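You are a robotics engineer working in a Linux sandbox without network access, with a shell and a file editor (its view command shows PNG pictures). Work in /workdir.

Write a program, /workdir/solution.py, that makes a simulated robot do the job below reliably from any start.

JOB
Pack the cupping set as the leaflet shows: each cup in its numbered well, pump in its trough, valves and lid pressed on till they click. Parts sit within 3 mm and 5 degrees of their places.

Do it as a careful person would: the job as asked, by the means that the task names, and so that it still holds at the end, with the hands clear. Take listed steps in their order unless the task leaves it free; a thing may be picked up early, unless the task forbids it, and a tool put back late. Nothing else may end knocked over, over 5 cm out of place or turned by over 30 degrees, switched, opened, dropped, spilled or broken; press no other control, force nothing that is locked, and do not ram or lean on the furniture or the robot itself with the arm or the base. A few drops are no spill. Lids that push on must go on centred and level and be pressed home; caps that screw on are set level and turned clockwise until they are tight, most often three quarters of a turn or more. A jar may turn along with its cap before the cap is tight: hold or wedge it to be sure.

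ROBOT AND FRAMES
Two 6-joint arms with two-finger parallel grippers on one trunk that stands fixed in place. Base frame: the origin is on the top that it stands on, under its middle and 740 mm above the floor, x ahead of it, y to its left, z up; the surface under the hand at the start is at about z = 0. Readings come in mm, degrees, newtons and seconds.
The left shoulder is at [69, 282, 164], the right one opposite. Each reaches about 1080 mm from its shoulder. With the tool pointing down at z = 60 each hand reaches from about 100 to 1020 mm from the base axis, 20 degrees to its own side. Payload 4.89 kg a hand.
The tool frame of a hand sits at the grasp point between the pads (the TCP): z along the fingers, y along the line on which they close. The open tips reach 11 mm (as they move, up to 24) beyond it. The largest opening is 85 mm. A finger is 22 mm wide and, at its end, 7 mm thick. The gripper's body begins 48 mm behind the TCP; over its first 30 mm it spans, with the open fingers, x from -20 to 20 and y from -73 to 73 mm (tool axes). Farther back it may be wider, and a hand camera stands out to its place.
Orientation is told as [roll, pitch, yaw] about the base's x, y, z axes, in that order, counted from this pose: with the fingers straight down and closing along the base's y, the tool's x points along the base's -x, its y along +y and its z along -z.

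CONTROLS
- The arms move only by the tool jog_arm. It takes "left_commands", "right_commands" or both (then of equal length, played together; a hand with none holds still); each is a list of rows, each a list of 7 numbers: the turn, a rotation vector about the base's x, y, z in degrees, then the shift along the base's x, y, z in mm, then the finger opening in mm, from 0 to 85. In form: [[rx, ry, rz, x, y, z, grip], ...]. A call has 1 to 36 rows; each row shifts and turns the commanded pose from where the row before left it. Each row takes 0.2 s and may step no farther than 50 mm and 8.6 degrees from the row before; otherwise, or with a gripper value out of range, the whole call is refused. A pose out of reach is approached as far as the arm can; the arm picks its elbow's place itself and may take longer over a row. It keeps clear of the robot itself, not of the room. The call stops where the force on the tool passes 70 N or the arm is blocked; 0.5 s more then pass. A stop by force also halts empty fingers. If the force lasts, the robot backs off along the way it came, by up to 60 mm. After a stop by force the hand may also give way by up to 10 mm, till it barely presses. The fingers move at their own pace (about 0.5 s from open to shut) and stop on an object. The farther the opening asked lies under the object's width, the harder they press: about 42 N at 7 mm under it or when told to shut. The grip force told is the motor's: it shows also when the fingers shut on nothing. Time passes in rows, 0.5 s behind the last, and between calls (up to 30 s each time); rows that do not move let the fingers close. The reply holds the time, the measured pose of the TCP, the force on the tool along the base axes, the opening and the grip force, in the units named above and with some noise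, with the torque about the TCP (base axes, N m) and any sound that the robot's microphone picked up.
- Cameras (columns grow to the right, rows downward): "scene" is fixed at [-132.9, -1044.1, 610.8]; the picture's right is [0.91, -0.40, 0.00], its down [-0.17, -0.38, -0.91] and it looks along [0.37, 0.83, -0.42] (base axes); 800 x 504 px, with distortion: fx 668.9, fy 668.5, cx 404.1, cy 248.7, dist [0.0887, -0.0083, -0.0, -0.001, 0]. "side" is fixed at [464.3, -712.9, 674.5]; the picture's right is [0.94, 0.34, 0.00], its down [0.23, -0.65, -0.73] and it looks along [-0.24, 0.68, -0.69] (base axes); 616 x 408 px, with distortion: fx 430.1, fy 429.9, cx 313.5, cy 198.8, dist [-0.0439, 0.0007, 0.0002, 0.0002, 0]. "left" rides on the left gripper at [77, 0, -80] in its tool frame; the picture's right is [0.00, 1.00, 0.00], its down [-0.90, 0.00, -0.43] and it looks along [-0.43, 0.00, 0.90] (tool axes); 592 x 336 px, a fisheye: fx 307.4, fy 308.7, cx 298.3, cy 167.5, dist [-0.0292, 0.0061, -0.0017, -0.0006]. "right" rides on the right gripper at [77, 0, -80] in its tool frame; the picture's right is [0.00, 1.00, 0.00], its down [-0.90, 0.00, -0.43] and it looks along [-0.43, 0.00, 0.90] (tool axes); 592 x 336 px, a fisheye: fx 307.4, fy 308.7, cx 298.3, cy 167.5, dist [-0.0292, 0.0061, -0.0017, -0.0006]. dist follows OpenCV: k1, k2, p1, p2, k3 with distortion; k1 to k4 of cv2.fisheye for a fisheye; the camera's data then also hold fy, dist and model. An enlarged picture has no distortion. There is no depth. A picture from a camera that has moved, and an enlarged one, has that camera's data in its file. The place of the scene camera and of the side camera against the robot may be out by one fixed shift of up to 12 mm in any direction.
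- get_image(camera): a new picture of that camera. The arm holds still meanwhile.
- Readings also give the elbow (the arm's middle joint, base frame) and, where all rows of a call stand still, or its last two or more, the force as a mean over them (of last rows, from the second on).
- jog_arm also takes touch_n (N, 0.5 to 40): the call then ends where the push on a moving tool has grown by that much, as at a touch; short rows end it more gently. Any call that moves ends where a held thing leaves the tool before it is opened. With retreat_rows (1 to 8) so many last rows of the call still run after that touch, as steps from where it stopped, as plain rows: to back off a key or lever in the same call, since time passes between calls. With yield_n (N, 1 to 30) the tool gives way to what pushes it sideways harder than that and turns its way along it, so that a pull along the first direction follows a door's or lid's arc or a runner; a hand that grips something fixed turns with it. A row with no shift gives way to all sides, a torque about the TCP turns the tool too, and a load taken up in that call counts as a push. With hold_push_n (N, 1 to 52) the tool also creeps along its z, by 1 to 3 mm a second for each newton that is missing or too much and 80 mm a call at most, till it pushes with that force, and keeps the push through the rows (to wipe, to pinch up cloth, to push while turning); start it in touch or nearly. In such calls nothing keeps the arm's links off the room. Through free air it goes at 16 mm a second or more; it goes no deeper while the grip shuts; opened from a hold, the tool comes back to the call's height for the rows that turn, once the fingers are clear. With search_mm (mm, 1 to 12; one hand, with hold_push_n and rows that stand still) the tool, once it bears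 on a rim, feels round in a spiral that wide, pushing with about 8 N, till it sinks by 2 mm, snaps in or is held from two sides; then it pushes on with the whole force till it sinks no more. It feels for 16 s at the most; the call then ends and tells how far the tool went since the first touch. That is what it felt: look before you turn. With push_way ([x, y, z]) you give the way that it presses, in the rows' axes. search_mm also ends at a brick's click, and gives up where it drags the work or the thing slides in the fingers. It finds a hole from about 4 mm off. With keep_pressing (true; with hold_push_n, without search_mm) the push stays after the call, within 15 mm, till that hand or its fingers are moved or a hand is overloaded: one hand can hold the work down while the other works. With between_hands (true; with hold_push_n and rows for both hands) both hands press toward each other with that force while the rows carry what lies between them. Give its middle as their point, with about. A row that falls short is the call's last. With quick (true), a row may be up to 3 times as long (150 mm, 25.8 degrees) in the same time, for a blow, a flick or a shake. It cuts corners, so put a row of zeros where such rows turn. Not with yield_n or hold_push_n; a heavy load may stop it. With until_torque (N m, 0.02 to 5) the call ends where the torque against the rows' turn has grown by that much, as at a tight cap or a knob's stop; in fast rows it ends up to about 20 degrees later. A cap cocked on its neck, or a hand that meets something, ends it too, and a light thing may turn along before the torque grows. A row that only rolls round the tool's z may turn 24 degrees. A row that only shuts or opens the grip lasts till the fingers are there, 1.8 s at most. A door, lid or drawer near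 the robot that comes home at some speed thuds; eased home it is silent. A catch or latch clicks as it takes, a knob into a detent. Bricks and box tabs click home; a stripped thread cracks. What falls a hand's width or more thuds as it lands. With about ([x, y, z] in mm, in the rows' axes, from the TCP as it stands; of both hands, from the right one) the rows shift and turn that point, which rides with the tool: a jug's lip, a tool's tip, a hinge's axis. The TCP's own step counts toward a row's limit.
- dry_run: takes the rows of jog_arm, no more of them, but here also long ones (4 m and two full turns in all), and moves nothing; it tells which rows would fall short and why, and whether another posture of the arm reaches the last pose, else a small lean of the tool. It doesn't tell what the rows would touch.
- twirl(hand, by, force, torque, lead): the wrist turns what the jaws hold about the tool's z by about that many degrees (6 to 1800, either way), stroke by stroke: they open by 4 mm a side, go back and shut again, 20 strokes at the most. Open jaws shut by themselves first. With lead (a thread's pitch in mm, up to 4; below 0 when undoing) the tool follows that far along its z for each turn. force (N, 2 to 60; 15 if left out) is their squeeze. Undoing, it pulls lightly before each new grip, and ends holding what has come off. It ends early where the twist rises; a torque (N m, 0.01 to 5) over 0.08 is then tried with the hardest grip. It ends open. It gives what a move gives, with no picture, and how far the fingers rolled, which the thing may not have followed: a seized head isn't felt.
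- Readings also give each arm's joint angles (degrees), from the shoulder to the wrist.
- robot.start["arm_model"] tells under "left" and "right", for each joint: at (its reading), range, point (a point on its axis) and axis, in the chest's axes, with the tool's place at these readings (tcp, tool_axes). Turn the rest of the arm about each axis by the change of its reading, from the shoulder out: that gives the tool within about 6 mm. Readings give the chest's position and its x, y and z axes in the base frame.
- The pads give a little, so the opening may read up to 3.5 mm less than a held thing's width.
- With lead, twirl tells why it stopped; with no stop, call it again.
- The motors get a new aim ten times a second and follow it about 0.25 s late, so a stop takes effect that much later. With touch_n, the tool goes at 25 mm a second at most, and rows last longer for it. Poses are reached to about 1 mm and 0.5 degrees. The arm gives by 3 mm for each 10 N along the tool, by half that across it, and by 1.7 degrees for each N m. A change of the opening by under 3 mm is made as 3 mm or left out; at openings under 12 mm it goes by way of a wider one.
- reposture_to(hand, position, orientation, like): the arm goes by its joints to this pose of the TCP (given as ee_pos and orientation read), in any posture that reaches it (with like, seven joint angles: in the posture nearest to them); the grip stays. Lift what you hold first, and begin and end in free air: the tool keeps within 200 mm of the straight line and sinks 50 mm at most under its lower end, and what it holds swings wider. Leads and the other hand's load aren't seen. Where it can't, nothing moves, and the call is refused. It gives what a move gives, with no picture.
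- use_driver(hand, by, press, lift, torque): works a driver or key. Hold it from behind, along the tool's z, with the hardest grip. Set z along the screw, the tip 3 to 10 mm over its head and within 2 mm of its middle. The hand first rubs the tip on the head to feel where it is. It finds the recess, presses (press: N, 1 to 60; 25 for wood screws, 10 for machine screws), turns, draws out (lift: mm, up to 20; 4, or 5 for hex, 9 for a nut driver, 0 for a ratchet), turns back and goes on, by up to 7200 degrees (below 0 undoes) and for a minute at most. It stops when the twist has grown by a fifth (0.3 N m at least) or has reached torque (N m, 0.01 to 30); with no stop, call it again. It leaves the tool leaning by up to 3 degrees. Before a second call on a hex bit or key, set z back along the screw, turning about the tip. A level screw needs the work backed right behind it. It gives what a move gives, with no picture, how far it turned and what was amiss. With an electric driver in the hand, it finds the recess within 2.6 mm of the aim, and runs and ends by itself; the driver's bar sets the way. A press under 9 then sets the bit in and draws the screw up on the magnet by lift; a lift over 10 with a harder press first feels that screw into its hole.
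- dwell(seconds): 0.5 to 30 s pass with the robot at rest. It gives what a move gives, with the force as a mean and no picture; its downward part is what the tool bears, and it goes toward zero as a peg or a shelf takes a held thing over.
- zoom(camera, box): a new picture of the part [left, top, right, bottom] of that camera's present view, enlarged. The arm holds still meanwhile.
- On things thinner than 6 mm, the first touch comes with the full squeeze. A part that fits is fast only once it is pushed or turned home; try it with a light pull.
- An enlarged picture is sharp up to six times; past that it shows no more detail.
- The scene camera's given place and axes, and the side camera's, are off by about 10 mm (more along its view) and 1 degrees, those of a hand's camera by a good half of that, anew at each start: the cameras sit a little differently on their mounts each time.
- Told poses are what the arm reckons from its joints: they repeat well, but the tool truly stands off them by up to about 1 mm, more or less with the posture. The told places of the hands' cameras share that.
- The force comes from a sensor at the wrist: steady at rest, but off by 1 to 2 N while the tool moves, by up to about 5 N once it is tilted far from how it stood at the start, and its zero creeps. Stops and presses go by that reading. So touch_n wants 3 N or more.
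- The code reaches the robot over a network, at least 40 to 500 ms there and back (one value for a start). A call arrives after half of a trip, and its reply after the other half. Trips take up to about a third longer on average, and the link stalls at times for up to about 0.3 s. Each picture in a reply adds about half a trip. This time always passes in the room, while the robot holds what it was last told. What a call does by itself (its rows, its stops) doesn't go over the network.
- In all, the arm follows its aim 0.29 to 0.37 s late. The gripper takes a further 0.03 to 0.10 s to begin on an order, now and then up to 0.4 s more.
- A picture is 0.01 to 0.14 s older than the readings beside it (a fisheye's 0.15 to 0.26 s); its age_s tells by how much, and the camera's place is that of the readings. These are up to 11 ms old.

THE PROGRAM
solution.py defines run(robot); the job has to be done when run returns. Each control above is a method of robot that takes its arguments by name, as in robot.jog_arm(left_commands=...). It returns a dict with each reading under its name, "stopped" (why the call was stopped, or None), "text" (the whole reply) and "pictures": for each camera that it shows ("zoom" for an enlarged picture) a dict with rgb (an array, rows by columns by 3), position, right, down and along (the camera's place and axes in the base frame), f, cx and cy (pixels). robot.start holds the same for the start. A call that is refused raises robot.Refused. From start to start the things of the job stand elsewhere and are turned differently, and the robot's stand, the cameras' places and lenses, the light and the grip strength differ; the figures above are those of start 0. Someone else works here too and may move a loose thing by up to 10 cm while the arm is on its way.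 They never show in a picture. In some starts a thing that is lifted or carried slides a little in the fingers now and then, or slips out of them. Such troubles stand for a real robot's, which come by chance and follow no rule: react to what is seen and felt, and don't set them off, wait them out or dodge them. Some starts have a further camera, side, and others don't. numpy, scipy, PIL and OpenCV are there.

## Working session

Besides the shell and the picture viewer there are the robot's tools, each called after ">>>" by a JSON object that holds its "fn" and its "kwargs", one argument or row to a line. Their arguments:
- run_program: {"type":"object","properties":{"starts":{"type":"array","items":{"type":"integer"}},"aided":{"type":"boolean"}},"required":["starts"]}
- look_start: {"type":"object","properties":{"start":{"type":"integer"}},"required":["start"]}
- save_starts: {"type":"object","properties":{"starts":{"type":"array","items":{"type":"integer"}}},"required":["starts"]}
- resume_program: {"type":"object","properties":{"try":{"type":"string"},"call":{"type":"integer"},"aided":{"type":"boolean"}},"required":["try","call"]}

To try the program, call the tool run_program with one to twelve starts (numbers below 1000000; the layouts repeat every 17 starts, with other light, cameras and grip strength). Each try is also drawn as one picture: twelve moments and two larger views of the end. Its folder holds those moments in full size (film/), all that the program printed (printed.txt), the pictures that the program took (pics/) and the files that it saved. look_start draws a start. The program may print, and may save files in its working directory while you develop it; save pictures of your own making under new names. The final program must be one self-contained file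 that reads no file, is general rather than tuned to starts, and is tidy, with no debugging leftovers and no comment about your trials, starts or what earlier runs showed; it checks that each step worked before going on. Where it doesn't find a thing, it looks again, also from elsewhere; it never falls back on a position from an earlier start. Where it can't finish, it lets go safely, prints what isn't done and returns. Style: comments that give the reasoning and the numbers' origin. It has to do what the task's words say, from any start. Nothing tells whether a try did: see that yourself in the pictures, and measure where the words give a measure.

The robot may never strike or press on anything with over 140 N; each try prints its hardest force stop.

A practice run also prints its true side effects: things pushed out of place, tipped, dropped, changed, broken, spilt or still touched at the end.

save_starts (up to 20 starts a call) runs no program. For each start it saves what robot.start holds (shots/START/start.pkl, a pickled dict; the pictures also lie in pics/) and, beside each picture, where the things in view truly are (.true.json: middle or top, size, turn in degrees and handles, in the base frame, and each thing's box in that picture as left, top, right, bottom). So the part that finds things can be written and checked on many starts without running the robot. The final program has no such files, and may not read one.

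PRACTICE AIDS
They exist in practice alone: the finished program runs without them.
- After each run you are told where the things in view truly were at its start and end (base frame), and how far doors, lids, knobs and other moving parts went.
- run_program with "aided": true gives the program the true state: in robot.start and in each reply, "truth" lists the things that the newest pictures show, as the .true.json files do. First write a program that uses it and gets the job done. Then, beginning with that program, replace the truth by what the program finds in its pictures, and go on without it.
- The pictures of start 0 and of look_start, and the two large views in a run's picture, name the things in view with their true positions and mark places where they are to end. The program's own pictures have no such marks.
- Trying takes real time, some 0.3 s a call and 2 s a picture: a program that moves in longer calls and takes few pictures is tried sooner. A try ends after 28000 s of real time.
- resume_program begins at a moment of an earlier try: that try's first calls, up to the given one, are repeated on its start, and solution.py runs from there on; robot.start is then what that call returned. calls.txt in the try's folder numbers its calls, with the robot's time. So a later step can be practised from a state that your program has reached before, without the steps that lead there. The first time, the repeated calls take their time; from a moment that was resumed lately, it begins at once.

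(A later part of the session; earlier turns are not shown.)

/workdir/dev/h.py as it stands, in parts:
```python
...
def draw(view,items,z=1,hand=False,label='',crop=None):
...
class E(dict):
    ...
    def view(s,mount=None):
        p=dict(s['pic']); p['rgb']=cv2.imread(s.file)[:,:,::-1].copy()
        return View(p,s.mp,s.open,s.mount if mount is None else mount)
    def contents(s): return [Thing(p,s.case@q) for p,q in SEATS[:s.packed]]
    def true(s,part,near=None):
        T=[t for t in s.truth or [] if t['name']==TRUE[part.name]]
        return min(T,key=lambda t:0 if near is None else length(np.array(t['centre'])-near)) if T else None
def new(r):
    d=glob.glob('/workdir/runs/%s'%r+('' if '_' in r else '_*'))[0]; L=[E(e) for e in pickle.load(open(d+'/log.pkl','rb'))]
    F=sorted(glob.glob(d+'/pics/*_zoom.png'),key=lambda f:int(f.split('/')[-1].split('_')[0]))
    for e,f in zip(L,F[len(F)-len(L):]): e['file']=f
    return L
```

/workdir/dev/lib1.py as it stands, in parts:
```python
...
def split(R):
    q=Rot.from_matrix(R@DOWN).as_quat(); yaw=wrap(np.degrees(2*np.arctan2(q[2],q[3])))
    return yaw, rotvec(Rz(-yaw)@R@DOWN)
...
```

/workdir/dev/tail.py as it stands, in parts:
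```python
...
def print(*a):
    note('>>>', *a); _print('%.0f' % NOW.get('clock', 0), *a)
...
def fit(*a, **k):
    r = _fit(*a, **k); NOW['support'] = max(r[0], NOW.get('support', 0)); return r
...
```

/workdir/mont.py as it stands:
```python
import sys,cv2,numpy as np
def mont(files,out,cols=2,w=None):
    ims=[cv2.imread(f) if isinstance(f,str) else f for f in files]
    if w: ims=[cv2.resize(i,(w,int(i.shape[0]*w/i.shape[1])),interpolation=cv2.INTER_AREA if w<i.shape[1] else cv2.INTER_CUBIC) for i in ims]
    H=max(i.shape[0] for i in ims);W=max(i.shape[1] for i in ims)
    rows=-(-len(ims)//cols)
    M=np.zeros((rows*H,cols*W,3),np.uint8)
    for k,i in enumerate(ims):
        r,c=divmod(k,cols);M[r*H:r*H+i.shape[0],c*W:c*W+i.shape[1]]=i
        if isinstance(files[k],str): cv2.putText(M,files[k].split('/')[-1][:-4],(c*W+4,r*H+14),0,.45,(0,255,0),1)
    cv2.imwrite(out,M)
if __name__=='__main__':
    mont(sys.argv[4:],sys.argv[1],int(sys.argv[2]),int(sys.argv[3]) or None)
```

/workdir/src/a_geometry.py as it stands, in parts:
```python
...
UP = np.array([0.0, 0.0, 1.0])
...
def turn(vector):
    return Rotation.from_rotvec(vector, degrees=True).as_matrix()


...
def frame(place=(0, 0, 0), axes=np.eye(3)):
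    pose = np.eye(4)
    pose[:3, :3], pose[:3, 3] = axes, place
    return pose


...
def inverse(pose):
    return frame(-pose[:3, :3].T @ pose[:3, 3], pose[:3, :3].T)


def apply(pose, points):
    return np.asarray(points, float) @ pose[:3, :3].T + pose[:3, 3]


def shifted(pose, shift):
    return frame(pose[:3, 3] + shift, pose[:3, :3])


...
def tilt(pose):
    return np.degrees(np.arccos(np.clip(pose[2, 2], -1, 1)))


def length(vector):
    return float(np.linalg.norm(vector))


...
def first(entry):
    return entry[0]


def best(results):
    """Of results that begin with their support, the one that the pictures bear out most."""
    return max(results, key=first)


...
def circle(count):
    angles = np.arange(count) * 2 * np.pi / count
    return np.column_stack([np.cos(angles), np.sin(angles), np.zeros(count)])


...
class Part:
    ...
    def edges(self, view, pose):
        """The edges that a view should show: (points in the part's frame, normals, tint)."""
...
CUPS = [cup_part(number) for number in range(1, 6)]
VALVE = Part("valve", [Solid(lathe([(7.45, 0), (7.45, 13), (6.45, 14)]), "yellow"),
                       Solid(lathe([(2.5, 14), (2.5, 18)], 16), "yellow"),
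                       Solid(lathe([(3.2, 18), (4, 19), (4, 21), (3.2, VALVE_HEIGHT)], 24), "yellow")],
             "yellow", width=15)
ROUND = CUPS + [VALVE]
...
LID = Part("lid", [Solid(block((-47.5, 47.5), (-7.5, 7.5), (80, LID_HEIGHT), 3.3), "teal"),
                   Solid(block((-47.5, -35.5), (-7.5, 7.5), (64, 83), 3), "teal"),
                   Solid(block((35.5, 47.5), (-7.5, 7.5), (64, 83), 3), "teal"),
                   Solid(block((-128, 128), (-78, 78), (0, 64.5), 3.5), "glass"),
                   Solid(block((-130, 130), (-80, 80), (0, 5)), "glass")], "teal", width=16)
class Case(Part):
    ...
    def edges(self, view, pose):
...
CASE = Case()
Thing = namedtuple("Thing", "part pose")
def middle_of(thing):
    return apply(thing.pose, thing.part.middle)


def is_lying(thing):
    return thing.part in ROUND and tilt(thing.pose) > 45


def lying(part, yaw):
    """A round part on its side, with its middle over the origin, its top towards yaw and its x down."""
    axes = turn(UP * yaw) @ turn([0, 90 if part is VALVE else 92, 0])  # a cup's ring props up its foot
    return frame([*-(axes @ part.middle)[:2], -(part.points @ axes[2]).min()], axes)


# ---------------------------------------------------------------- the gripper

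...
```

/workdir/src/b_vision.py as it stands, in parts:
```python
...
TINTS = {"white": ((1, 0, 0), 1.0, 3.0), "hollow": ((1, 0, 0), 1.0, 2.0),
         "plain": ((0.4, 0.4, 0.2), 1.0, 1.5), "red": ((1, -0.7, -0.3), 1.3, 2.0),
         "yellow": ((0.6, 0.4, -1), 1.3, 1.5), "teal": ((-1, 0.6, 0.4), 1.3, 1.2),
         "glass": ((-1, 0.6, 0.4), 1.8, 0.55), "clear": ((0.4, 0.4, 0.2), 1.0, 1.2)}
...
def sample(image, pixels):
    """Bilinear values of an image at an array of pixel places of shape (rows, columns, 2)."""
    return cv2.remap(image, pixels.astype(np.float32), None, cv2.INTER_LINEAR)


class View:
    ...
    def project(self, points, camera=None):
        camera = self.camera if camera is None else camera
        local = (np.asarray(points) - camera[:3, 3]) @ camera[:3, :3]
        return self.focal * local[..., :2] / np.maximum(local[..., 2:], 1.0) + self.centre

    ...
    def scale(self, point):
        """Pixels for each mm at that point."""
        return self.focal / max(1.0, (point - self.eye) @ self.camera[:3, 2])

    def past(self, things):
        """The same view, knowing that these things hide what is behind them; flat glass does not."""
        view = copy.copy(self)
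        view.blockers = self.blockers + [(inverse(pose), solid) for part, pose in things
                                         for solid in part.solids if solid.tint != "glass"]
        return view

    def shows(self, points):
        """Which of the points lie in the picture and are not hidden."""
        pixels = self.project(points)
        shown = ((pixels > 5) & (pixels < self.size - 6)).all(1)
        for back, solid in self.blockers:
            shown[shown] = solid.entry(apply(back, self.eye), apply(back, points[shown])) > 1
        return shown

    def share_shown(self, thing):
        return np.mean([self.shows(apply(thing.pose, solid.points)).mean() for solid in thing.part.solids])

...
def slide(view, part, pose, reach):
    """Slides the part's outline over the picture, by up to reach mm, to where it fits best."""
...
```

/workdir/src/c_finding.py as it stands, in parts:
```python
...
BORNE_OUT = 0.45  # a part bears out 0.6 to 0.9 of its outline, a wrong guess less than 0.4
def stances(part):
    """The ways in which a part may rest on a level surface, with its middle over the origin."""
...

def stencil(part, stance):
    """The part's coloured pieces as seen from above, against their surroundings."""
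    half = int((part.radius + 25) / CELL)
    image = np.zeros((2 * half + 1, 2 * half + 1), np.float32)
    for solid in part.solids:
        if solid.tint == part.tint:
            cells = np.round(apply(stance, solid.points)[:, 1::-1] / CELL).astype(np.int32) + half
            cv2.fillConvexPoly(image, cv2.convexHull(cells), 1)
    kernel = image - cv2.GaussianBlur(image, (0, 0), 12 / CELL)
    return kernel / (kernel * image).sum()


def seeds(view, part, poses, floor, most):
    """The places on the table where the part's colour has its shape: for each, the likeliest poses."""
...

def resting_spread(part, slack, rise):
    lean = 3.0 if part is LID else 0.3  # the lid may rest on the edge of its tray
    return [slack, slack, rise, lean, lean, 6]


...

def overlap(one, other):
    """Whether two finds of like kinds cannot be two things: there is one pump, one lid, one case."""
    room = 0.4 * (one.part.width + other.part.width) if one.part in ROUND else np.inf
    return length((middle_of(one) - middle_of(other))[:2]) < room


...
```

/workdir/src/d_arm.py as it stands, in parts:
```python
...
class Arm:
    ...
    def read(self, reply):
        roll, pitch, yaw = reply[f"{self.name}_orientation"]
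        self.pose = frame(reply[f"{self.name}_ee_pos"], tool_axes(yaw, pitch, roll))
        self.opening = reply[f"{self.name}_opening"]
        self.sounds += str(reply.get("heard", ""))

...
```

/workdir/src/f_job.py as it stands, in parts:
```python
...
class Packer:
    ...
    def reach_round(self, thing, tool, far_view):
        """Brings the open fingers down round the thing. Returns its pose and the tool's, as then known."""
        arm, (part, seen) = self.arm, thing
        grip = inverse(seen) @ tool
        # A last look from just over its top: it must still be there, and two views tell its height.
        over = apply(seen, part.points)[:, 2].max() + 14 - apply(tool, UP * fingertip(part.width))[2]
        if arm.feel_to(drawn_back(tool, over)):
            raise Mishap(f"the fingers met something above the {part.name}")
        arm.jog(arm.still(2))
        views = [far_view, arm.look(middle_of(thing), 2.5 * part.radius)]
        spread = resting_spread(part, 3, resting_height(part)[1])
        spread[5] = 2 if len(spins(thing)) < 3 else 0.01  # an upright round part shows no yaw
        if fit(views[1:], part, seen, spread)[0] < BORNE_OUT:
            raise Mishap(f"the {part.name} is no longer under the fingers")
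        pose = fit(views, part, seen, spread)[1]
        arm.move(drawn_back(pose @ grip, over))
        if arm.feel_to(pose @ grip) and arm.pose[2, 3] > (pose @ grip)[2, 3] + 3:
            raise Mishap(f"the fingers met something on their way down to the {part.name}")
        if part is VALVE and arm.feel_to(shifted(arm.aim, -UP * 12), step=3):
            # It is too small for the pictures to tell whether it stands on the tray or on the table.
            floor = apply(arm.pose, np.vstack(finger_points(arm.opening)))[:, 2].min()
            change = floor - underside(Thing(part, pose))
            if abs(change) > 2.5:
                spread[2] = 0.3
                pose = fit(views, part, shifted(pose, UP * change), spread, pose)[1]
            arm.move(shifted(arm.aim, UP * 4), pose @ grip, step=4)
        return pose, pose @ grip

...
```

View /workdir/view/a.png

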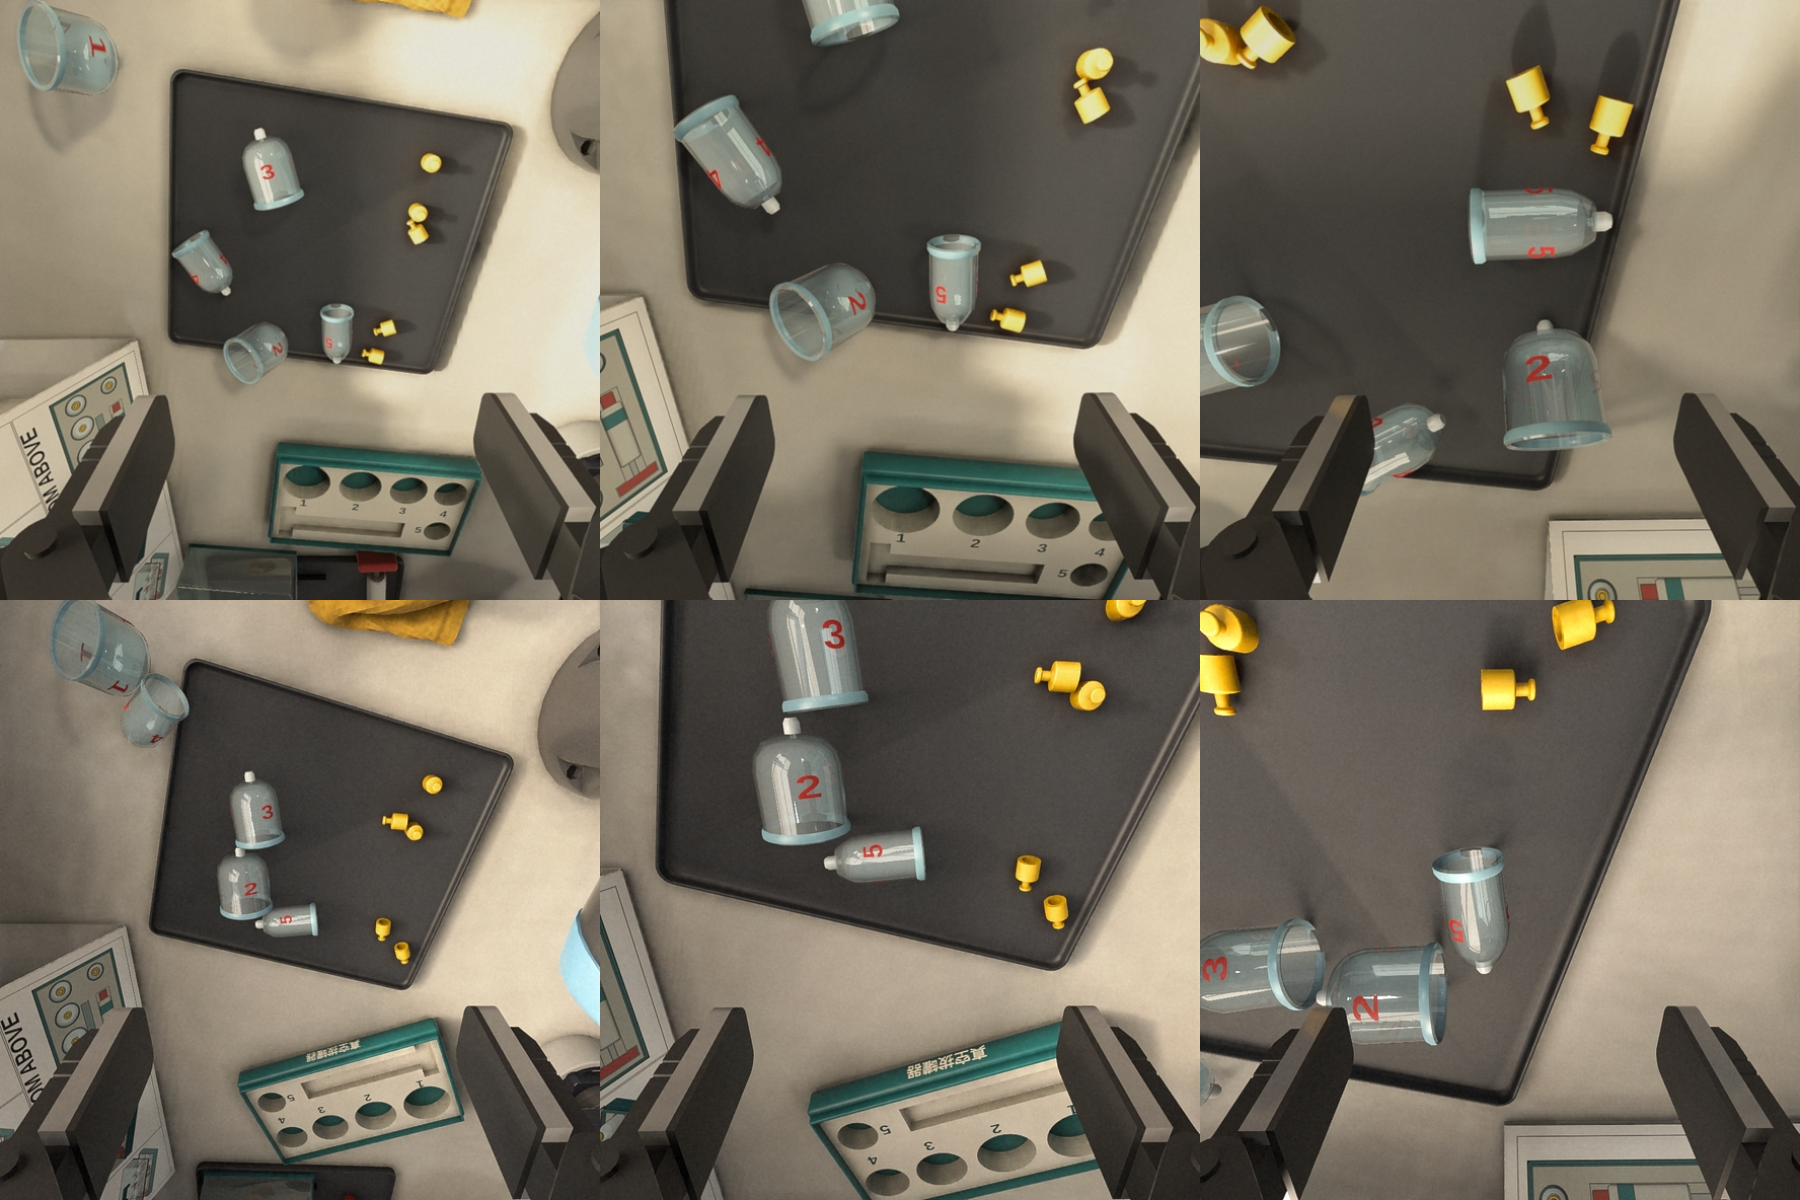

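```bash
cd /workdir; python - <<'E'
s=open('src/a_geometry.py').read()
a=s.index('def lying('); b=s.index('# ---------------------------------------------------------------- the gripper')
s=s[:a]+'''def lying(part, yaw, slant=93):
    """A round part on its side, with its middle over the origin, its top towards yaw and its x down."""
    axes = turn(UP * yaw) @ turn([0, slant, 0])
    return frame([*-(axes @ part.middle)[:2], -(part.points @ axes[2]).min()], axes)


'''+s[b:]
open('src/a_geometry.py','w').write(s)
s=open('src/c_finding.py').read()
s=s.replace('''def stencil(''','''def fallen_stances(part):
    """The wider cups may roll on over their shoulder, and rest on dome and nipple at 145 degrees."""
    slants = (93, 145) if part in CUPS[:3] else (93,)
    return [lying(part, yaw, slant) for yaw in range(0, 360, 15) for slant in slants]


def stencil(''')
a=s.index('def resting_spread'); b=s.index('def overlap')
s=s[:a]+'''def resting_spread(thing, slack, rise):
    lean = 3.0 if thing.part is LID or is_lying(thing) else 0.3  # these may rest on the edge of a tray
    return [slack, slack, rise, lean, lean, 6]


def home_in(view, part, guess, slack, rise):
    """Fits a resting part that is within slack of the guess, and within rise of its height."""
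    results = []
    for change in (0, -0.5, 0.5, -1, 1) if rise > 5 else [0]:
        pose = slide(view, part, shifted(guess, UP * change * rise), slack)[1]
        spread = resting_spread(Thing(part, pose), slack, rise)
        rough = fit([view], part, pose, spread, reach=min(6.0, max(2.5, 0.12 * part.radius)))[1]
        results.append(fit([view], part, pose, spread, rough))
        if results[-1][0] > 0.85:
            break
    return best(results)


def examine(view, guesses, slack, rise):
    """Fits the three guesses whose outlines suit the picture best. Yields (support, thing)."""
    tries = [(*slide(view, part, pose, slack), part) for part, pose in guesses]
    for score, pose, part in sorted(tries, key=first, reverse=True)[:3]:
        if score > 0.25 and view.share_shown(Thing(part, pose)) > 0.55:
            support, pose = home_in(view, part, pose, slack / 2, rise)
            yield support, Thing(part, pose)


def find_all(view, kinds, floor, rise, most=12, fallen=False):
    """The things of these like kinds that a view shows, as (support, thing), the surest first."""
    typical = kinds[len(kinds) // 2]
    found = []
    for poses in seeds(view, typical, stances(typical), floor, most):
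        here = list(examine(view, itertools.product(kinds, poses), 12, rise))
        if fallen and typical in ROUND and max(map(first, here), default=0) < 0.7:
            spot = [*poses[0][:2, 3], floor]
            guesses = [(part, shifted(pose, spot)) for part in kinds for pose in fallen_stances(part)]
            here += examine(view, guesses, 0.6 * typical.width, rise)
        found += here
    kept = []
    for support, thing in sorted(found, key=first, reverse=True):
        if support > BORNE_OUT and not any(overlap(thing, other) for _, other in kept):
            kept.append((support, thing))
    return kept


'''+s[b:]
open('src/c_finding.py','w').write(s)
s=open('src/f_job.py').read()
s=s.replace("resting_spread(part, 3,","resting_spread(thing, 3,")
open('src/f_job.py','w').write(s)
E
cat > dev/t20.py <<'E'
exec(open('/workdir/dev/h.py').read())
if len(sys.argv)>1 and sys.argv[1]=='gb': TINTS['yellow']=((0,1,-1),1.3,1.3)
ims=[]
for r in ('026_start4','026_start9'):
    L=new(r)
    for e in L[-9:]:
        v=e.view().past([Thing(CASE,e.case)]); t0=time.time()
        F=find_all(v,CUPS,4,2,fallen=True)+find_all(v,[VALVE],4,1,fallen=True)
        out=[]; got=set()
        for s,t in F:
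            m=middle_of(t); T=e.true(t.part,m); d=m-T['centre'] if T else np.full(3,99)
            ok=length(d[:2])<8
            if ok: got.add(tuple(T['centre']))
            out.append('%s s%.2f t%.0f %s'%(t.part.name[0]+t.part.name[4:5],s,tilt(t.pose),('e%.1f,%.1f/%d'%(length(d[:2]),d[2],T['tilt']) if ok else 'FALSE %s'%m[:2].round(0))))
        miss=[t['name'].split()[0]+'/%d'%t['tilt'] for t in e.truth if ('suction cup' in t['name'] or 'valve' in t['name']) and tuple(t['centre']) not in got and v.shows(np.array(t['centre'])+circle(8)*t['size'][2]*.6).all()]
        print(r,int(e.mp[2]),'%.1fs'%(time.time()-t0),' | '.join(out),'MISSED',miss)
        ims.append(cv2.resize(draw(v,[t for _,t in F]),(500,500)))
cv2.imwrite('/workdir/view/a.png',np.vstack([np.hstack([ims[i] for i in (0,3,7)]),np.hstack([ims[i] for i in (9,12,16)])]))
E
python dev/t20.py
```

```text
026_start4 330 8.5s c3 s0.97 t91 e0.5,-0.7/90 | c2 s0.87 t143 e1.1,1.9/142 | c4 s0.81 t93 e2.2,-1.2/90 | c1 s0.77 t146 e3.6,4.2/145 | c3 s0.64 t93 FALSE [160.   8.] | ve s0.88 t94 e1.0,0.6/95 | ve s0.86 t93 e0.9,0.6/95 | ve s0.75 t0 e0.8,0.0/0 | ve s0.71 t93 e0.1,0.6/95 | ve s0.67 t93 FALSE [569. -80.] | ve s0.50 t93 FALSE [227. 221.] MISSED ['smallest/90', 'yellow/0']
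026_start4 329 8.1s c2 s0.89 t144 e0.5,1.0/142 | c5 s0.84 t93 e0.2,-1.3/90 | c4 s0.83 t92 e0.5,-0.4/90 | c3 s0.80 t91 e1.4,0.9/90 | c2 s0.71 t144 FALSE [ 525. -443.] | c3 s0.52 t147 FALSE [ 264. -649.] | c2 s0.49 t94 FALSE [ 276. -425.] | ve s0.96 t92 e0.6,0.6/95 | ve s0.88 t93 e0.6,0.6/95 | ve s0.79 t0 e1.2,0.1/0 | ve s0.73 t0 e0.4,0.1/0 | ve s0.69 t92 FALSE [ 226. -481.] | ve s0.67 t93 FALSE [ 384. -587.] | ve s0.47 t93 FALSE [ 382. -642.] MISSED ['yellow/95']
026_start4 330 8.3s c2 s0.93 t144 e1.2,0.9/142 | c4 s0.88 t92 e0.2,-0.5/90 | c3 s0.83 t91 e0.6,0.8/90 | c5 s0.81 t92 e0.2,-0.7/90 | c1 s0.68 t145 e5.3,3.5/145 | c2 s0.47 t92 FALSE [ 276. -426.] | ve s0.93 t0 e1.3,0.1/0 | ve s0.92 t94 e0.5,0.6/95 | ve s0.91 t93 e0.6,0.6/95 | ve s0.71 t0 FALSE [ 301. -528.] | ve s0.58 t93 FALSE [ 222. -482.] | ve s0.50 t0 e0.2,0.0/0 | ve s0.48 t93 e1.2,0.5/95 MISSED []
026_start4 199 8.6s c2 s0.91 t143 e1.6,1.4/142 | c4 s0.85 t91 e0.5,-0.3/90 | c5 s0.82 t91 e0.2,0.9/90 | c3 s0.47 t90 FALSE [558. -49.] | ve s0.92 t92 e0.9,0.6/95 | ve s0.88 t0 e0.2,0.3/0 | ve s0.83 t93 e0.8,0.7/95 | ve s0.50 t93 FALSE [580.  -4.] | ve s0.48 t93 FALSE [ 465. -247.] | ve s0.47 t0 FALSE [592.   4.] MISSED ['yellow/95']
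026_start4 200 8.4s c3 s0.92 t92 e0.4,-0.6/90 | c4 s0.91 t92 e0.9,0.7/90 | c2 s0.83 t144 e2.2,1.6/142 | c5 s0.76 t90 e0.4,1.3/90 | c1 s0.62 t95 FALSE [163.  -1.] | ve s0.91 t95 e1.2,0.7/95 | ve s0.85 t0 e1.1,0.1/0 | ve s0.82 t93 e1.0,0.7/95 | ve s0.70 t94 e0.8,0.6/95 | ve s0.50 t93 FALSE [ 226. -478.] MISSED ['yellow/0']
026_start4 199 9.9s c5 s0.95 t92 e1.1,-2.6/90 | c4 s0.92 t91 e0.4,0.3/90 | c3 s0.91 t91 e2.6,2.3/90 | c2 s0.88 t144 e0.6,0.7/142 | c3 s0.56 t143 FALSE [ 523. -439.] | ve s0.95 t93 e0.4,0.8/95 | ve s0.92 t93 e0.8,0.5/95 | ve s0.63 t92 e3.0,-3.4/0 | ve s0.62 t92 FALSE [ 299. -543.] | ve s0.56 t93 e1.3,-3.5/0 | ve s0.52 t91 e0.9,0.5/95 | ve s0.47 t93 FALSE [ 227. -475.] MISSED []
026_start4 200 8.6s c3 s0.84 t91 e0.8,1.9/90 | c4 s0.81 t92 e0.7,-0.1/90 | c3 s0.65 t143 FALSE [ 525. -435.] | c5 s0.52 t92 e6.0,0.2/90 | c3 s0.48 t144 FALSE [ 395. -178.] | ve s0.86 t0 e1.0,0.1/0 | ve s0.80 t0 e1.9,0.1/0 | ve s0.80 t92 e0.9,0.6/95 | ve s0.75 t94 FALSE [ 383. -583.] | ve s0.64 t93 FALSE [ 212. -590.] | ve s0.50 t95 FALSE [ 386. -651.] | ve s0.47 t93 FALSE [ 331. -494.] MISSED ['yellow/95']
026_start4 129 8.9s c5 s0.88 t91 e0.3,-0.3/90 | c4 s0.81 t91 e0.3,-0.2/90 | c2 s0.79 t143 e1.4,0.2/142 | c3 s0.59 t92 FALSE [ 584. -115.] | c3 s0.50 t149 FALSE [ 374. -339.] | c4 s0.46 t92 FALSE [536. -73.] | c2 s0.46 t144 FALSE [ 553. -137.] | ve s0.88 t91 e0.9,1.0/95 | ve s0.87 t95 e0.8,1.0/95 | ve s0.60 t0 e0.3,-0.0/0 | ve s0.60 t93 e0.6,0.7/95 MISSED []
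026_start4 130 5.5s c4 s0.80 t90 e1.0,0.5/90 | c3 s0.75 t145 FALSE [ 522. -438.] | c3 s0.69 t91 e2.0,-2.0/90 | c3 s0.56 t142 FALSE [ 312. -203.] | ve s0.79 t0 e0.6,0.3/0 | ve s0.74 t0 e0.5,0.3/0 MISSED []
026_start9 330 8.1s c3 s0.82 t93 e2.0,-1.7/90 | c2 s0.82 t94 e1.7,-1.6/90 | c1 s0.76 t145 e1.7,3.5/145 | c4 s0.72 t94 FALSE [260. -65.] | c5 s0.65 t93 e3.3,0.1/90 | c2 s0.60 t93 FALSE [181.  44.] | c4 s0.59 t92 FALSE [365. -26.] | c1 s0.50 t0 FALSE [259.  34.] | c4 s0.45 t93 FALSE [ 466. -427.] | ve s1.00 t0 e1.6,-0.0/0 | ve s0.94 t93 e1.1,0.5/95 | ve s0.86 t93 e1.2,0.5/95 | ve s0.83 t0 e1.4,-0.0/0 | ve s0.73 t0 e4.0,4.0/95 | ve s0.50 t93 FALSE [ 401. -250.] | ve s0.50 t93 FALSE [ 570. -121.] | ve s0.47 t0 FALSE [ 572. -161.] MISSED ['small/115']
026_start9 330 7.8s c3 s0.65 t92 FALSE [ 405. -274.] | c5 s0.63 t93 e1.5,0.1/90 | c5 s0.52 t0 FALSE [ 477. -422.] | c4 s0.50 t93 FALSE [ 557. -105.] | ve s1.00 t94 e0.5,0.6/95 | ve s0.96 t93 e0.9,0.5/95 | ve s0.88 t94 e0.3,0.5/95 | ve s0.86 t0 e0.8,-0.1/0 | ve s0.86 t0 e0.6,-0.1/0 | ve s0.69 t93 FALSE [ 226. -481.] | ve s0.56 t93 FALSE [ 384. -645.] MISSED ['large/90', 'middle/90', 'small/115']
026_start9 329 7.9s c3 s0.81 t92 FALSE [ 406. -274.] | c1 s0.62 t143 e3.5,3.6/145 | c4 s0.61 t92 FALSE [ 392. -343.] | c5 s0.59 t93 e2.2,0.1/90 | c3 s0.58 t146 FALSE [ 456. -415.] | ve s0.96 t94 e1.3,0.6/95 | ve s0.96 t92 e0.6,0.5/95 | ve s0.92 t93 e1.0,0.6/95 | ve s0.71 t0 e1.2,-0.0/0 | ve s0.63 t92 FALSE [ 224. -478.] | ve s0.58 t93 FALSE [ 382. -583.] | ve s0.56 t0 FALSE [ 331. -497.] | ve s0.48 t94 FALSE [ 248. -478.] MISSED ['large/90', 'middle/90', 'small/115', 'yellow/0']
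026_start9 199 7.7s c2 s0.85 t91 e0.7,-1.3/90 | c5 s0.59 t93 FALSE [ 385. -335.] | c5 s0.50 t93 FALSE [351. -28.] | c5 s0.48 t96 FALSE [581. -42.] | ve s0.94 t93 e0.6,0.3/95 | ve s0.90 t93 e0.1,0.5/95 | ve s0.85 t93 e0.6,0.6/95 | ve s0.56 t93 FALSE [581. -45.] | ve s0.50 t94 e4.3,-3.5/0 MISSED ['smallest/90']
026_start9 199 8.4s c3 s0.94 t92 e1.7,-1.8/90 | c5 s0.78 t91 e2.7,0.8/90 | c2 s0.76 t90 e2.0,-1.7/90 | c2 s0.65 t95 FALSE [ 494. -462.] | c5 s0.53 t93 FALSE [258. -60.] | c5 s0.52 t94 FALSE [351. -20.] | c5 s0.50 t93 FALSE [203. -78.] | ve s1.00 t0 e1.2,-0.0/0 | ve s1.00 t94 e1.0,0.5/95 | ve s1.00 t94 e0.8,0.4/95 | ve s0.87 t0 e1.1,0.1/0 | ve s0.47 t92 FALSE [ 404. -238.] MISSED ['small/115', 'yellow/95']
026_start9 200 7.1s c2 s0.75 t91 e0.9,0.9/90 | c5 s0.64 t92 e1.1,-0.8/90 | c3 s0.56 t146 FALSE [ 489. -457.] | c4 s0.55 t93 FALSE [217. -61.] | c4 s0.53 t91 FALSE [ 391. -344.] | ve s1.00 t0 e0.7,-0.1/0 | ve s1.00 t0 e0.6,-0.1/0 | ve s0.95 t94 e0.3,0.4/95 | ve s0.92 t94 e0.4,0.3/95 | ve s0.88 t94 e0.5,0.3/95 | ve s0.47 t94 FALSE [ 224. -480.] MISSED ['middle/90']
026_start9 199 5.6s c5 s0.62 t94 e2.0,-0.3/90 | c3 s0.61 t143 FALSE [ 497. -455.] | c4 s0.61 t90 FALSE [ 411. -275.] | c4 s0.56 t91 FALSE [ 391. -343.] | c4 s0.49 t95 e6.3,1.7/115 | ve s0.93 t0 e1.0,-0.1/0 | ve s0.90 t92 e0.4,0.4/95 | ve s0.87 t93 e0.4,0.4/95 | ve s0.86 t0 e0.6,-0.2/0 | ve s0.71 t94 FALSE [ 386. -650.] | ve s0.64 t93 FALSE [ 225. -482.] | ve s0.47 t93 FALSE [ 277. -685.] MISSED ['large/90', 'middle/90']
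026_start9 129 5.8s c5 s0.66 t91 e1.4,-1.3/90 | c4 s0.65 t92 FALSE [ 413. -275.] | c4 s0.57 t92 FALSE [ 390. -342.] | ve s1.00 t0 e0.7,-0.2/0 | ve s0.91 t93 e0.5,0.7/95 | ve s0.87 t93 e0.2,1.0/95 | ve s0.77 t93 e0.1,0.4/95 | ve s0.50 t92 FALSE [ 400. -372.] MISSED []
026_start9 129 6.5s c2 s0.93 t92 e2.0,-1.3/90 | c5 s0.63 t92 e2.0,-0.5/90 | c4 s0.62 t96 FALSE [ 387. -341.] | c4 s0.48 t92 e6.0,2.1/115 | ve s0.85 t93 e0.5,0.2/95 | ve s0.72 t0 e0.6,-0.2/0 | ve s0.58 t93 FALSE [ 430. -252.] MISSED ['middle/90']
```

```bash
cd /workdir; python - <<'E'
s=open('src/c_finding.py').read()
s=s.replace('''            guesses = [(part, shifted(pose, spot)) for part in kinds for pose in fallen_stances(part)]
            here += examine(view, guesses, 0.6 * typical.width, rise)
''','''            for part in kinds:
                guesses = [(part, shifted(pose, spot)) for pose in fallen_stances(part)]
                here += examine(view, guesses, 0.6 * part.width, rise)
''')
open('src/c_finding.py','w').write(s)
E
cat > dev/t21.py <<'E'
exec(open('/workdir/dev/h.py').read())
from multiprocessing import Pool
def swatches(view,thing):
    part,pose=thing; sc=view.scale(middle_of(thing)); ins=[];outs=[]
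    for pts,n,t in part.edges(view,pose):
        if t==part.tint and len(pts):
            u=view.project(apply(pose,pts)); ins.append(u-n*sc*(1.2)); outs.append(u+n*sc*3)
    if not ins: return np.zeros((1,3)),np.zeros((1,3))
    f=lambda U:sample(view.rgb,np.vstack(U)[None])[0]*view.gains
    return f(ins),f(outs)
def job(a):
    r,i=a; e=new(r)[i]
    v=e.view().past(e.contents()+[Thing(CASE,e.case)])
    R=[]
    for s,t in find_all(v,CUPS,4,2,fallen=True)+find_all(v,[VALVE],4,1,fallen=True):
        m=middle_of(t); T=e.true(t.part,m); d=m-T['centre'] if T else np.full(3,99)
        near=min([length((m-q['centre'])[:2]) for q in e.truth if ('suction cup' in q['name'] and t.part is not VALVE) or ('valve' in q['name'] and t.part is VALVE)],default=99)
        R.append(dict(run=r,i=i,name=t.part.name,pose=t.pose,s=s,ok=length(d[:2])<8,near=near,d=d,tt=T and T['tilt'],sw=swatches(v,t),case=apply(inverse(e.case),m),h=e.mp[2]))
    return R
jobs=[]
for r in ('026_start4','026_start9'): jobs+=[(r,len(new(r))-9+k) for k in range(9)]
for d in sorted(glob.glob('/workdir/runs/022_*')):
    r=d.split('/')[-1]; L=new(r)
    I=[i for i,e in enumerate(L) if e.hand=='right' and ('search' in e.tag or e.tag.endswith('pick'))]
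    jobs+=[(r,i) for i in (I[0],I[1],I[6],I[-1])]
with Pool(2) as p: R=sum(p.map(job,jobs),[])
pickle.dump(R,open('/workdir/dev/finds.pkl','wb')); print(len(jobs),len(R))
E
OMP_NUM_THREADS=1 OPENBLAS_NUM_THREADS=1 timeout 570 python dev/t21.py
```

```text
66 665
```

```bash
cd /workdir; cat > dev/t22.py <<'E'
exec(open('/workdir/dev/h.py').read())
R=pickle.load(open('/workdir/dev/finds.pkl','rb'))
def feats(r):
    i,o=r['sw']; i=i+1;o=o+1
    y=lambda c:(c[:,1]-c[:,2])/c.max(1)
    b=lambda c:(c[:,2]-c[:,0])/c.max(1)
    return dict(s=r['s'],yin=np.percentile(y(i),30),yout=np.percentile(y(o),70),ymed=np.median(y(o)),rg=np.median(i[:,1]/i[:,0]),bin=np.median(b(i)),bout=np.median(b(o)),bg=np.median(i[:,2]/i[:,1]),rb=np.median(i[:,0]/i[:,2]),lum=np.median(i[:,1]))
for kind,keys in (('valve',('s','yin','yout','ymed','rg')),('cup',('s','bin','bout','bg','rb','lum'))):
    for lab,sel in (('true up',lambda r:r['ok'] and tilt(r['pose'])<45),('true lying',lambda r:r['ok'] and tilt(r['pose'])>45),('wrong size',lambda r:not r['ok'] and r['near']<15),('false up',lambda r:not r['ok'] and r['near']>=15 and tilt(r['pose'])<45),('false lying',lambda r:not r['ok'] and r['near']>=15 and tilt(r['pose'])>45)):
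        F=[feats(r) for r in R if r['name'].startswith(kind) and sel(r)]
        if F: print(kind,lab,len(F),'\n'+'\n'.join('     %5s %s'%(k,np.percentile([f[k] for f in F],[0,3,10,50,90,97,100])) for k in keys))
E
python dev/t22.py
```

```text
valve true up 189 
         s [0.5  0.61 0.79 1.   1.   1.   1.  ]
       yin [0.08 0.22 0.36 0.5  0.57 0.61 0.64]
      yout [-0.09 -0.08 -0.06 -0.03  0.02  0.05  0.13]
      ymed [-0.1  -0.09 -0.07 -0.05 -0.    0.02  0.03]
        rg [0.78 0.8  0.81 0.83 0.96 1.03 1.09]
valve true lying 51 
         s [0.48 0.5  0.54 0.88 0.96 1.   1.  ]
       yin [0.28 0.29 0.35 0.47 0.62 0.68 0.69]
      yout [-0.06 -0.05 -0.03  0.03  0.22  0.43  0.5 ]
      ymed [-0.07 -0.06 -0.05 -0.01  0.03  0.13  0.17]
        rg [0.78 0.78 0.79 0.86 0.92 0.94 0.97]
valve false up 18 
         s [0.47 0.47 0.47 0.5  0.62 0.71 0.72]
       yin [-0.11 -0.06 -0.01  0.39  0.43  0.44  0.44]
      yout [-0.1  -0.05  0.    0.41  0.46  0.46  0.46]
      ymed [-0.11 -0.07 -0.02  0.25  0.39  0.43  0.43]
        rg [0.28 0.32 0.4  0.8  1.   1.03 1.04]
valve false lying 91 
         s [0.45 0.46 0.47 0.5  0.64 0.72 1.  ]
       yin [-0.1  -0.08 -0.07  0.33  0.43  0.45  0.48]
      yout [-0.1  -0.09 -0.07  0.18  0.45  0.47  0.5 ]
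      ymed [-0.1  -0.09 -0.08  0.06  0.41  0.44  0.49]
        rg [0.29 0.36 0.58 0.79 0.94 1.02 1.09]
cup true up 100 
         s [0.5  0.61 0.67 0.79 0.9  0.92 0.94]
       bin [0.21 0.23 0.25 0.29 0.34 0.35 0.36]
      bout [0.07 0.09 0.11 0.13 0.16 0.17 0.18]
        bg [1.07 1.08 1.1  1.12 1.15 1.16 1.17]
        rb [0.64 0.65 0.66 0.71 0.75 0.77 0.79]
       lum [ 72.    74.62  81.4  108.62 136.96 157.71 166.24]
cup true lying 56 
         s [0.52 0.55 0.62 0.81 0.92 0.95 0.97]
       bin [0.   0.07 0.18 0.25 0.3  0.32 0.33]
      bout [-0.05 -0.04 -0.    0.06  0.13  0.13  0.14]
        bg [1.   1.03 1.07 1.11 1.14 1.14 1.14]
        rb [0.67 0.68 0.7  0.75 0.82 0.93 1.  ]
       lum [  1.    37.67  76.77 142.29 177.21 195.86 215.45]
cup wrong size 24 
         s [0.46 0.47 0.53 0.62 0.79 0.86 0.9 ]
       bin [0.   0.   0.   0.21 0.28 0.29 0.3 ]
      bout [-0.03 -0.01  0.    0.06  0.13  0.16  0.2 ]
        bg [1.   1.   1.   1.09 1.12 1.13 1.13]
        rb [0.7  0.71 0.72 0.79 1.   1.   1.  ]
       lum [  1.     1.     1.   106.17 166.8  177.   181.69]
cup false up 7 
         s [0.48 0.48 0.49 0.5  0.51 0.52 0.52]
       bin [0.   0.   0.   0.   0.04 0.08 0.1 ]
      bout [-0.02 -0.02 -0.01  0.    0.    0.    0.  ]
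        bg [1. 1. 1. 1. 1. 1. 1.]
        rb [0.9  0.92 0.96 1.   1.   1.   1.  ]
       lum [ 1.    1.    1.    1.   36.2  73.16 89.  ]
cup false lying 129 
         s [0.45 0.45 0.47 0.54 0.62 0.67 0.7 ]
       bin [-0.07 -0.04 -0.03  0.04  0.37  0.42  0.51]
      bout [-0.29 -0.05 -0.03  0.    0.12  0.24  0.55]
        bg [0.95 0.96 0.97 1.   1.06 1.08 1.18]
        rb [0.49 0.58 0.63 0.96 1.03 1.04 1.08]
       lum [  1.     1.     1.    89.18 156.18 205.59 241.77]
```

```bash
cd /workdir; cat > dev/t23.py <<'E'
exec(open('/workdir/dev/t22.py').read().split("for kind,keys")[0])
def passes(r):
    i,o=r['sw']; y=lambda c:(c[:,1]-c[:,2])/(c.max(1)+1)
    if r['name']=='valve': return np.median(y(i))>0.2 and np.percentile(y(o),65)<0.2
    return np.median(y(i))<-0.05
for r in R:
    m=apply(r['pose'],PARTS[r['name']].middle); f=feats(r)
    if passes(r)!=r['ok']: print('LOST ' if r['ok'] else 'SIZE ' if r['near']<15 else 'FALSE',r['run'],r['i'],int(r['h']),r['name'],m.round(0),'t%.0f'%tilt(r['pose']),'case',r['case'][:2].round(0),' '.join('%s %.2f'%(k,f[k]) for k in (('s','yin','yout','ymed') if r['name']=='valve' else ('s','bin','bg','lum'))))
E
python dev/t23.py
```

```text
LOST  026_start4 24 330 valve [ 243. -297.   12.] t93 case [-19. 372.] s 0.71 yin 0.29 yout 0.27 ymed 0.06
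FALSE 026_start4 25 329 cup 3 [ 264. -649.   31.] t147 case [-81. 719.] s 0.52 bin 0.08 bg 1.06 lum 232.03
FALSE 026_start4 25 329 cup 2 [ 276. -425.   29.] t94 case [-67. 496.] s 0.49 bin 0.13 bg 1.09 lum 241.77
LOST  026_start4 26 330 cup 1 [ 525. -440.   32.] t145 case [-316.  481.] s 0.68 bin 0.11 bg 1.04 lum 152.06
FALSE 026_start4 26 330 cup 2 [ 278. -427.   29.] t92 case [-69. 497.] s 0.47 bin 0.10 bg 1.07 lum 224.18
LOST  026_start4 26 330 valve [ 242. -297.   12.] t93 case [-18. 372.] s 0.48 yin 0.35 yout 0.37 ymed 0.17
FALSE 026_start4 28 200 cup 5 [ 418. -133.   20.] t93 case [-173.  189.] s 0.54 bin 0.19 bg 1.08 lum 104.27
SIZE  026_start4 29 199 cup 2 [ 524. -438.   32.] t147 case [-315.  479.] s 0.62 bin 0.19 bg 1.07 lum 146.15
FALSE 026_start4 29 199 cup 5 [ 429. -183.   18.] t94 case [-190.  237.] s 0.48 bin 0.07 bg 1.06 lum 82.34
LOST  026_start4 29 199 valve [ 243. -296.   12.] t91 case [-19. 371.] s 0.52 yin 0.30 yout 0.50 ymed 0.02
LOST  026_start4 30 200 cup 5 [ 318. -183.   20.] t93 case [-81. 250.] s 0.62 bin 0.00 bg 1.00 lum 1.00
SIZE  026_start4 30 200 cup 3 [ 395. -178.   32.] t144 case [-156.  236.] s 0.48 bin 0.09 bg 1.05 lum 73.07
FALSE 026_start4 30 200 valve [ 383. -583.   12.] t94 case [-192.  639.] s 0.75 yin 0.35 yout 0.18 ymed 0.06
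FALSE 026_start4 30 200 valve [ 386. -651.   11.] t95 case [-202.  707.] s 0.50 yin 0.31 yout 0.15 ymed 0.02
SIZE  026_start9 25 330 cup 4 [ 391. -341.   25.] t92 case [ -29. -394.] s 0.84 bin 0.29 bg 1.13 lum 174.89
SIZE  026_start9 26 330 cup 3 [ 405. -274.   27.] t91 case [   7. -336.] s 0.70 bin 0.23 bg 1.13 lum 95.61
SIZE  026_start9 26 330 cup 3 [ 474. -403.   26.] t93 case [  27. -481.] s 0.54 bin 0.22 bg 1.09 lum 97.58
FALSE 026_start9 26 330 cup 2 [ 530. -757.   29.] t92 case [ -43. -833.] s 0.50 bin 0.19 bg 1.18 lum 107.93
FALSE 026_start9 26 330 valve [ 384. -645.   12.] t93 case [-141. -676.] s 0.56 yin 0.35 yout 0.10 ymed 0.02
SIZE  026_start9 27 329 cup 3 [ 406. -274.   27.] t92 case [   8. -336.] s 0.81 bin 0.27 bg 1.11 lum 102.04
SIZE  026_start9 27 329 cup 4 [ 392. -343.   23.] t92 case [ -29. -397.] s 0.61 bin 0.21 bg 1.11 lum 111.40
FALSE 026_start9 27 329 cup 3 [ 456. -415.   32.] t146 case [   6. -486.] s 0.58 bin 0.23 bg 1.09 lum 124.22
FALSE 026_start9 27 329 valve [ 382. -583.   11.] t93 case [-122. -617.] s 0.58 yin 0.30 yout 0.06 ymed 0.03
FALSE 026_start9 28 199 cup 5 [349. -20.  20.] t94 case [ 43. -79.] s 0.51 bin 0.39 bg 1.06 lum 84.83
LOST  026_start9 28 199 valve [ 242. -317.   11.] t94 case [-160. -320.] s 0.50 yin 0.52 yout 0.48 ymed -0.02
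LOST  026_start9 29 199 cup 1 [ 494. -463.   33.] t143 case [  25. -544.] s 0.64 bin 0.00 bg 1.00 lum 1.00
FALSE 026_start9 29 199 cup 2 [217. -63.  29.] t92 case [-95. -73.] s 0.55 bin 0.45 bg 1.06 lum 79.99
SIZE  026_start9 29 199 cup 5 [ 476. -416.   22.] t94 case [  24. -494.] s 0.46 bin 0.24 bg 1.11 lum 140.22
SIZE  026_start9 30 200 cup 4 [ 391. -344.   24.] t91 case [ -30. -397.] s 0.53 bin 0.14 bg 1.08 lum 110.69
SIZE  026_start9 31 199 cup 3 [ 497. -455.   31.] t143 case [  30. -538.] s 0.61 bin 0.25 bg 1.12 lum 103.69
SIZE  026_start9 31 199 cup 4 [ 411. -275.   20.] t90 case [  13. -339.] s 0.61 bin 0.30 bg 1.13 lum 181.69
SIZE  026_start9 31 199 cup 4 [ 391. -343.   24.] t91 case [ -30. -396.] s 0.59 bin 0.21 bg 1.09 lum 113.56
FALSE 026_start9 31 199 valve [ 386. -650.   12.] t94 case [-141. -682.] s 0.71 yin 0.35 yout 0.30 ymed 0.01
SIZE  026_start9 32 129 cup 4 [ 388. -341.   26.] t89 case [ -32. -393.] s 0.73 bin 0.26 bg 1.11 lum 92.91
SIZE  026_start9 32 129 cup 2 [ 418. -276.   30.] t97 case [  19. -343.] s 0.67 bin 0.27 bg 1.12 lum 94.39
SIZE  022_start18 13 329 cup 2 [ 379. -322.   33.] t150 case [ 317. -300.] s 0.90 bin 0.25 bg 1.11 lum 92.00
FALSE 022_start19 13 329 cup 1 [228.  98.  32.] t92 case [-97.   5.] s 0.70 bin 0.35 bg 1.06 lum 93.84
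FALSE 022_start19 14 166 cup 4 [299.  31.  23.] t91 case [-57. -83.] s 0.46 bin 0.51 bg 1.06 lum 74.86
FALSE 022_start20 32 167 cup 2 [576. 135.  29.] t92 case [-237.  111.] s 0.57 bin 0.33 bg 1.07 lum 69.24
FALSE 022_start21 13 330 cup 2 [177.  12.  29.] t94 case [82. 74.] s 0.50 bin 0.32 bg 1.05 lum 81.64
FALSE 022_start21 14 330 cup 2 [235. 264.  29.] t92 case [  54. -184.] s 0.47 bin 0.11 bg 1.07 lum 67.01
FALSE 022_start22 13 330 cup 3 [209.  -3.  26.] t92 case [-108.  -46.] s 0.62 bin 0.48 bg 1.06 lum 65.22
SIZE  022_start22 14 166 cup 2 [ 425. -204.   29.] t92 case [ 133. -216.] s 0.64 bin 0.13 bg 1.06 lum 132.40
FALSE 022_start22 120 143 cup 1 [368. 425.  30.] t98 case [ -7. 400.] s 0.54 bin 0.14 bg 1.06 lum 48.52
LOST  022_start23 39 140 valve [ 237. -308.   12.] t93 case [  12. -351.] s 0.50 yin 0.69 yout 0.38 ymed 0.03
FALSE 022_start26 13 330 cup 1 [223. -62.  32.] t93 case [-90. -73.] s 0.50 bin 0.27 bg 1.05 lum 78.15
SIZE  022_start27 14 167 cup 3 [ 435. -313.   35.] t0 case [  24. -288.] s 0.62 bin 0.29 bg 1.11 lum 108.65
FALSE 022_start28 13 330 cup 1 [270. -17.  31.] t94 case [-98. -47.] s 0.47 bin 0.41 bg 1.07 lum 86.11
FALSE 022_start28 14 166 cup 3 [266. -12.  26.] t91 case [-102.  -42.] s 0.58 bin 0.30 bg 1.10 lum 95.62
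FALSE 022_start28 29 329 cup 1 [406.  49.  32.] t93 case [37. 22.] s 0.56 bin 0.08 bg 1.08 lum 117.72
FALSE 022_start28 29 329 cup 1 [270. -18.  32.] t94 case [-97. -48.] s 0.45 bin 0.38 bg 1.08 lum 85.08
```

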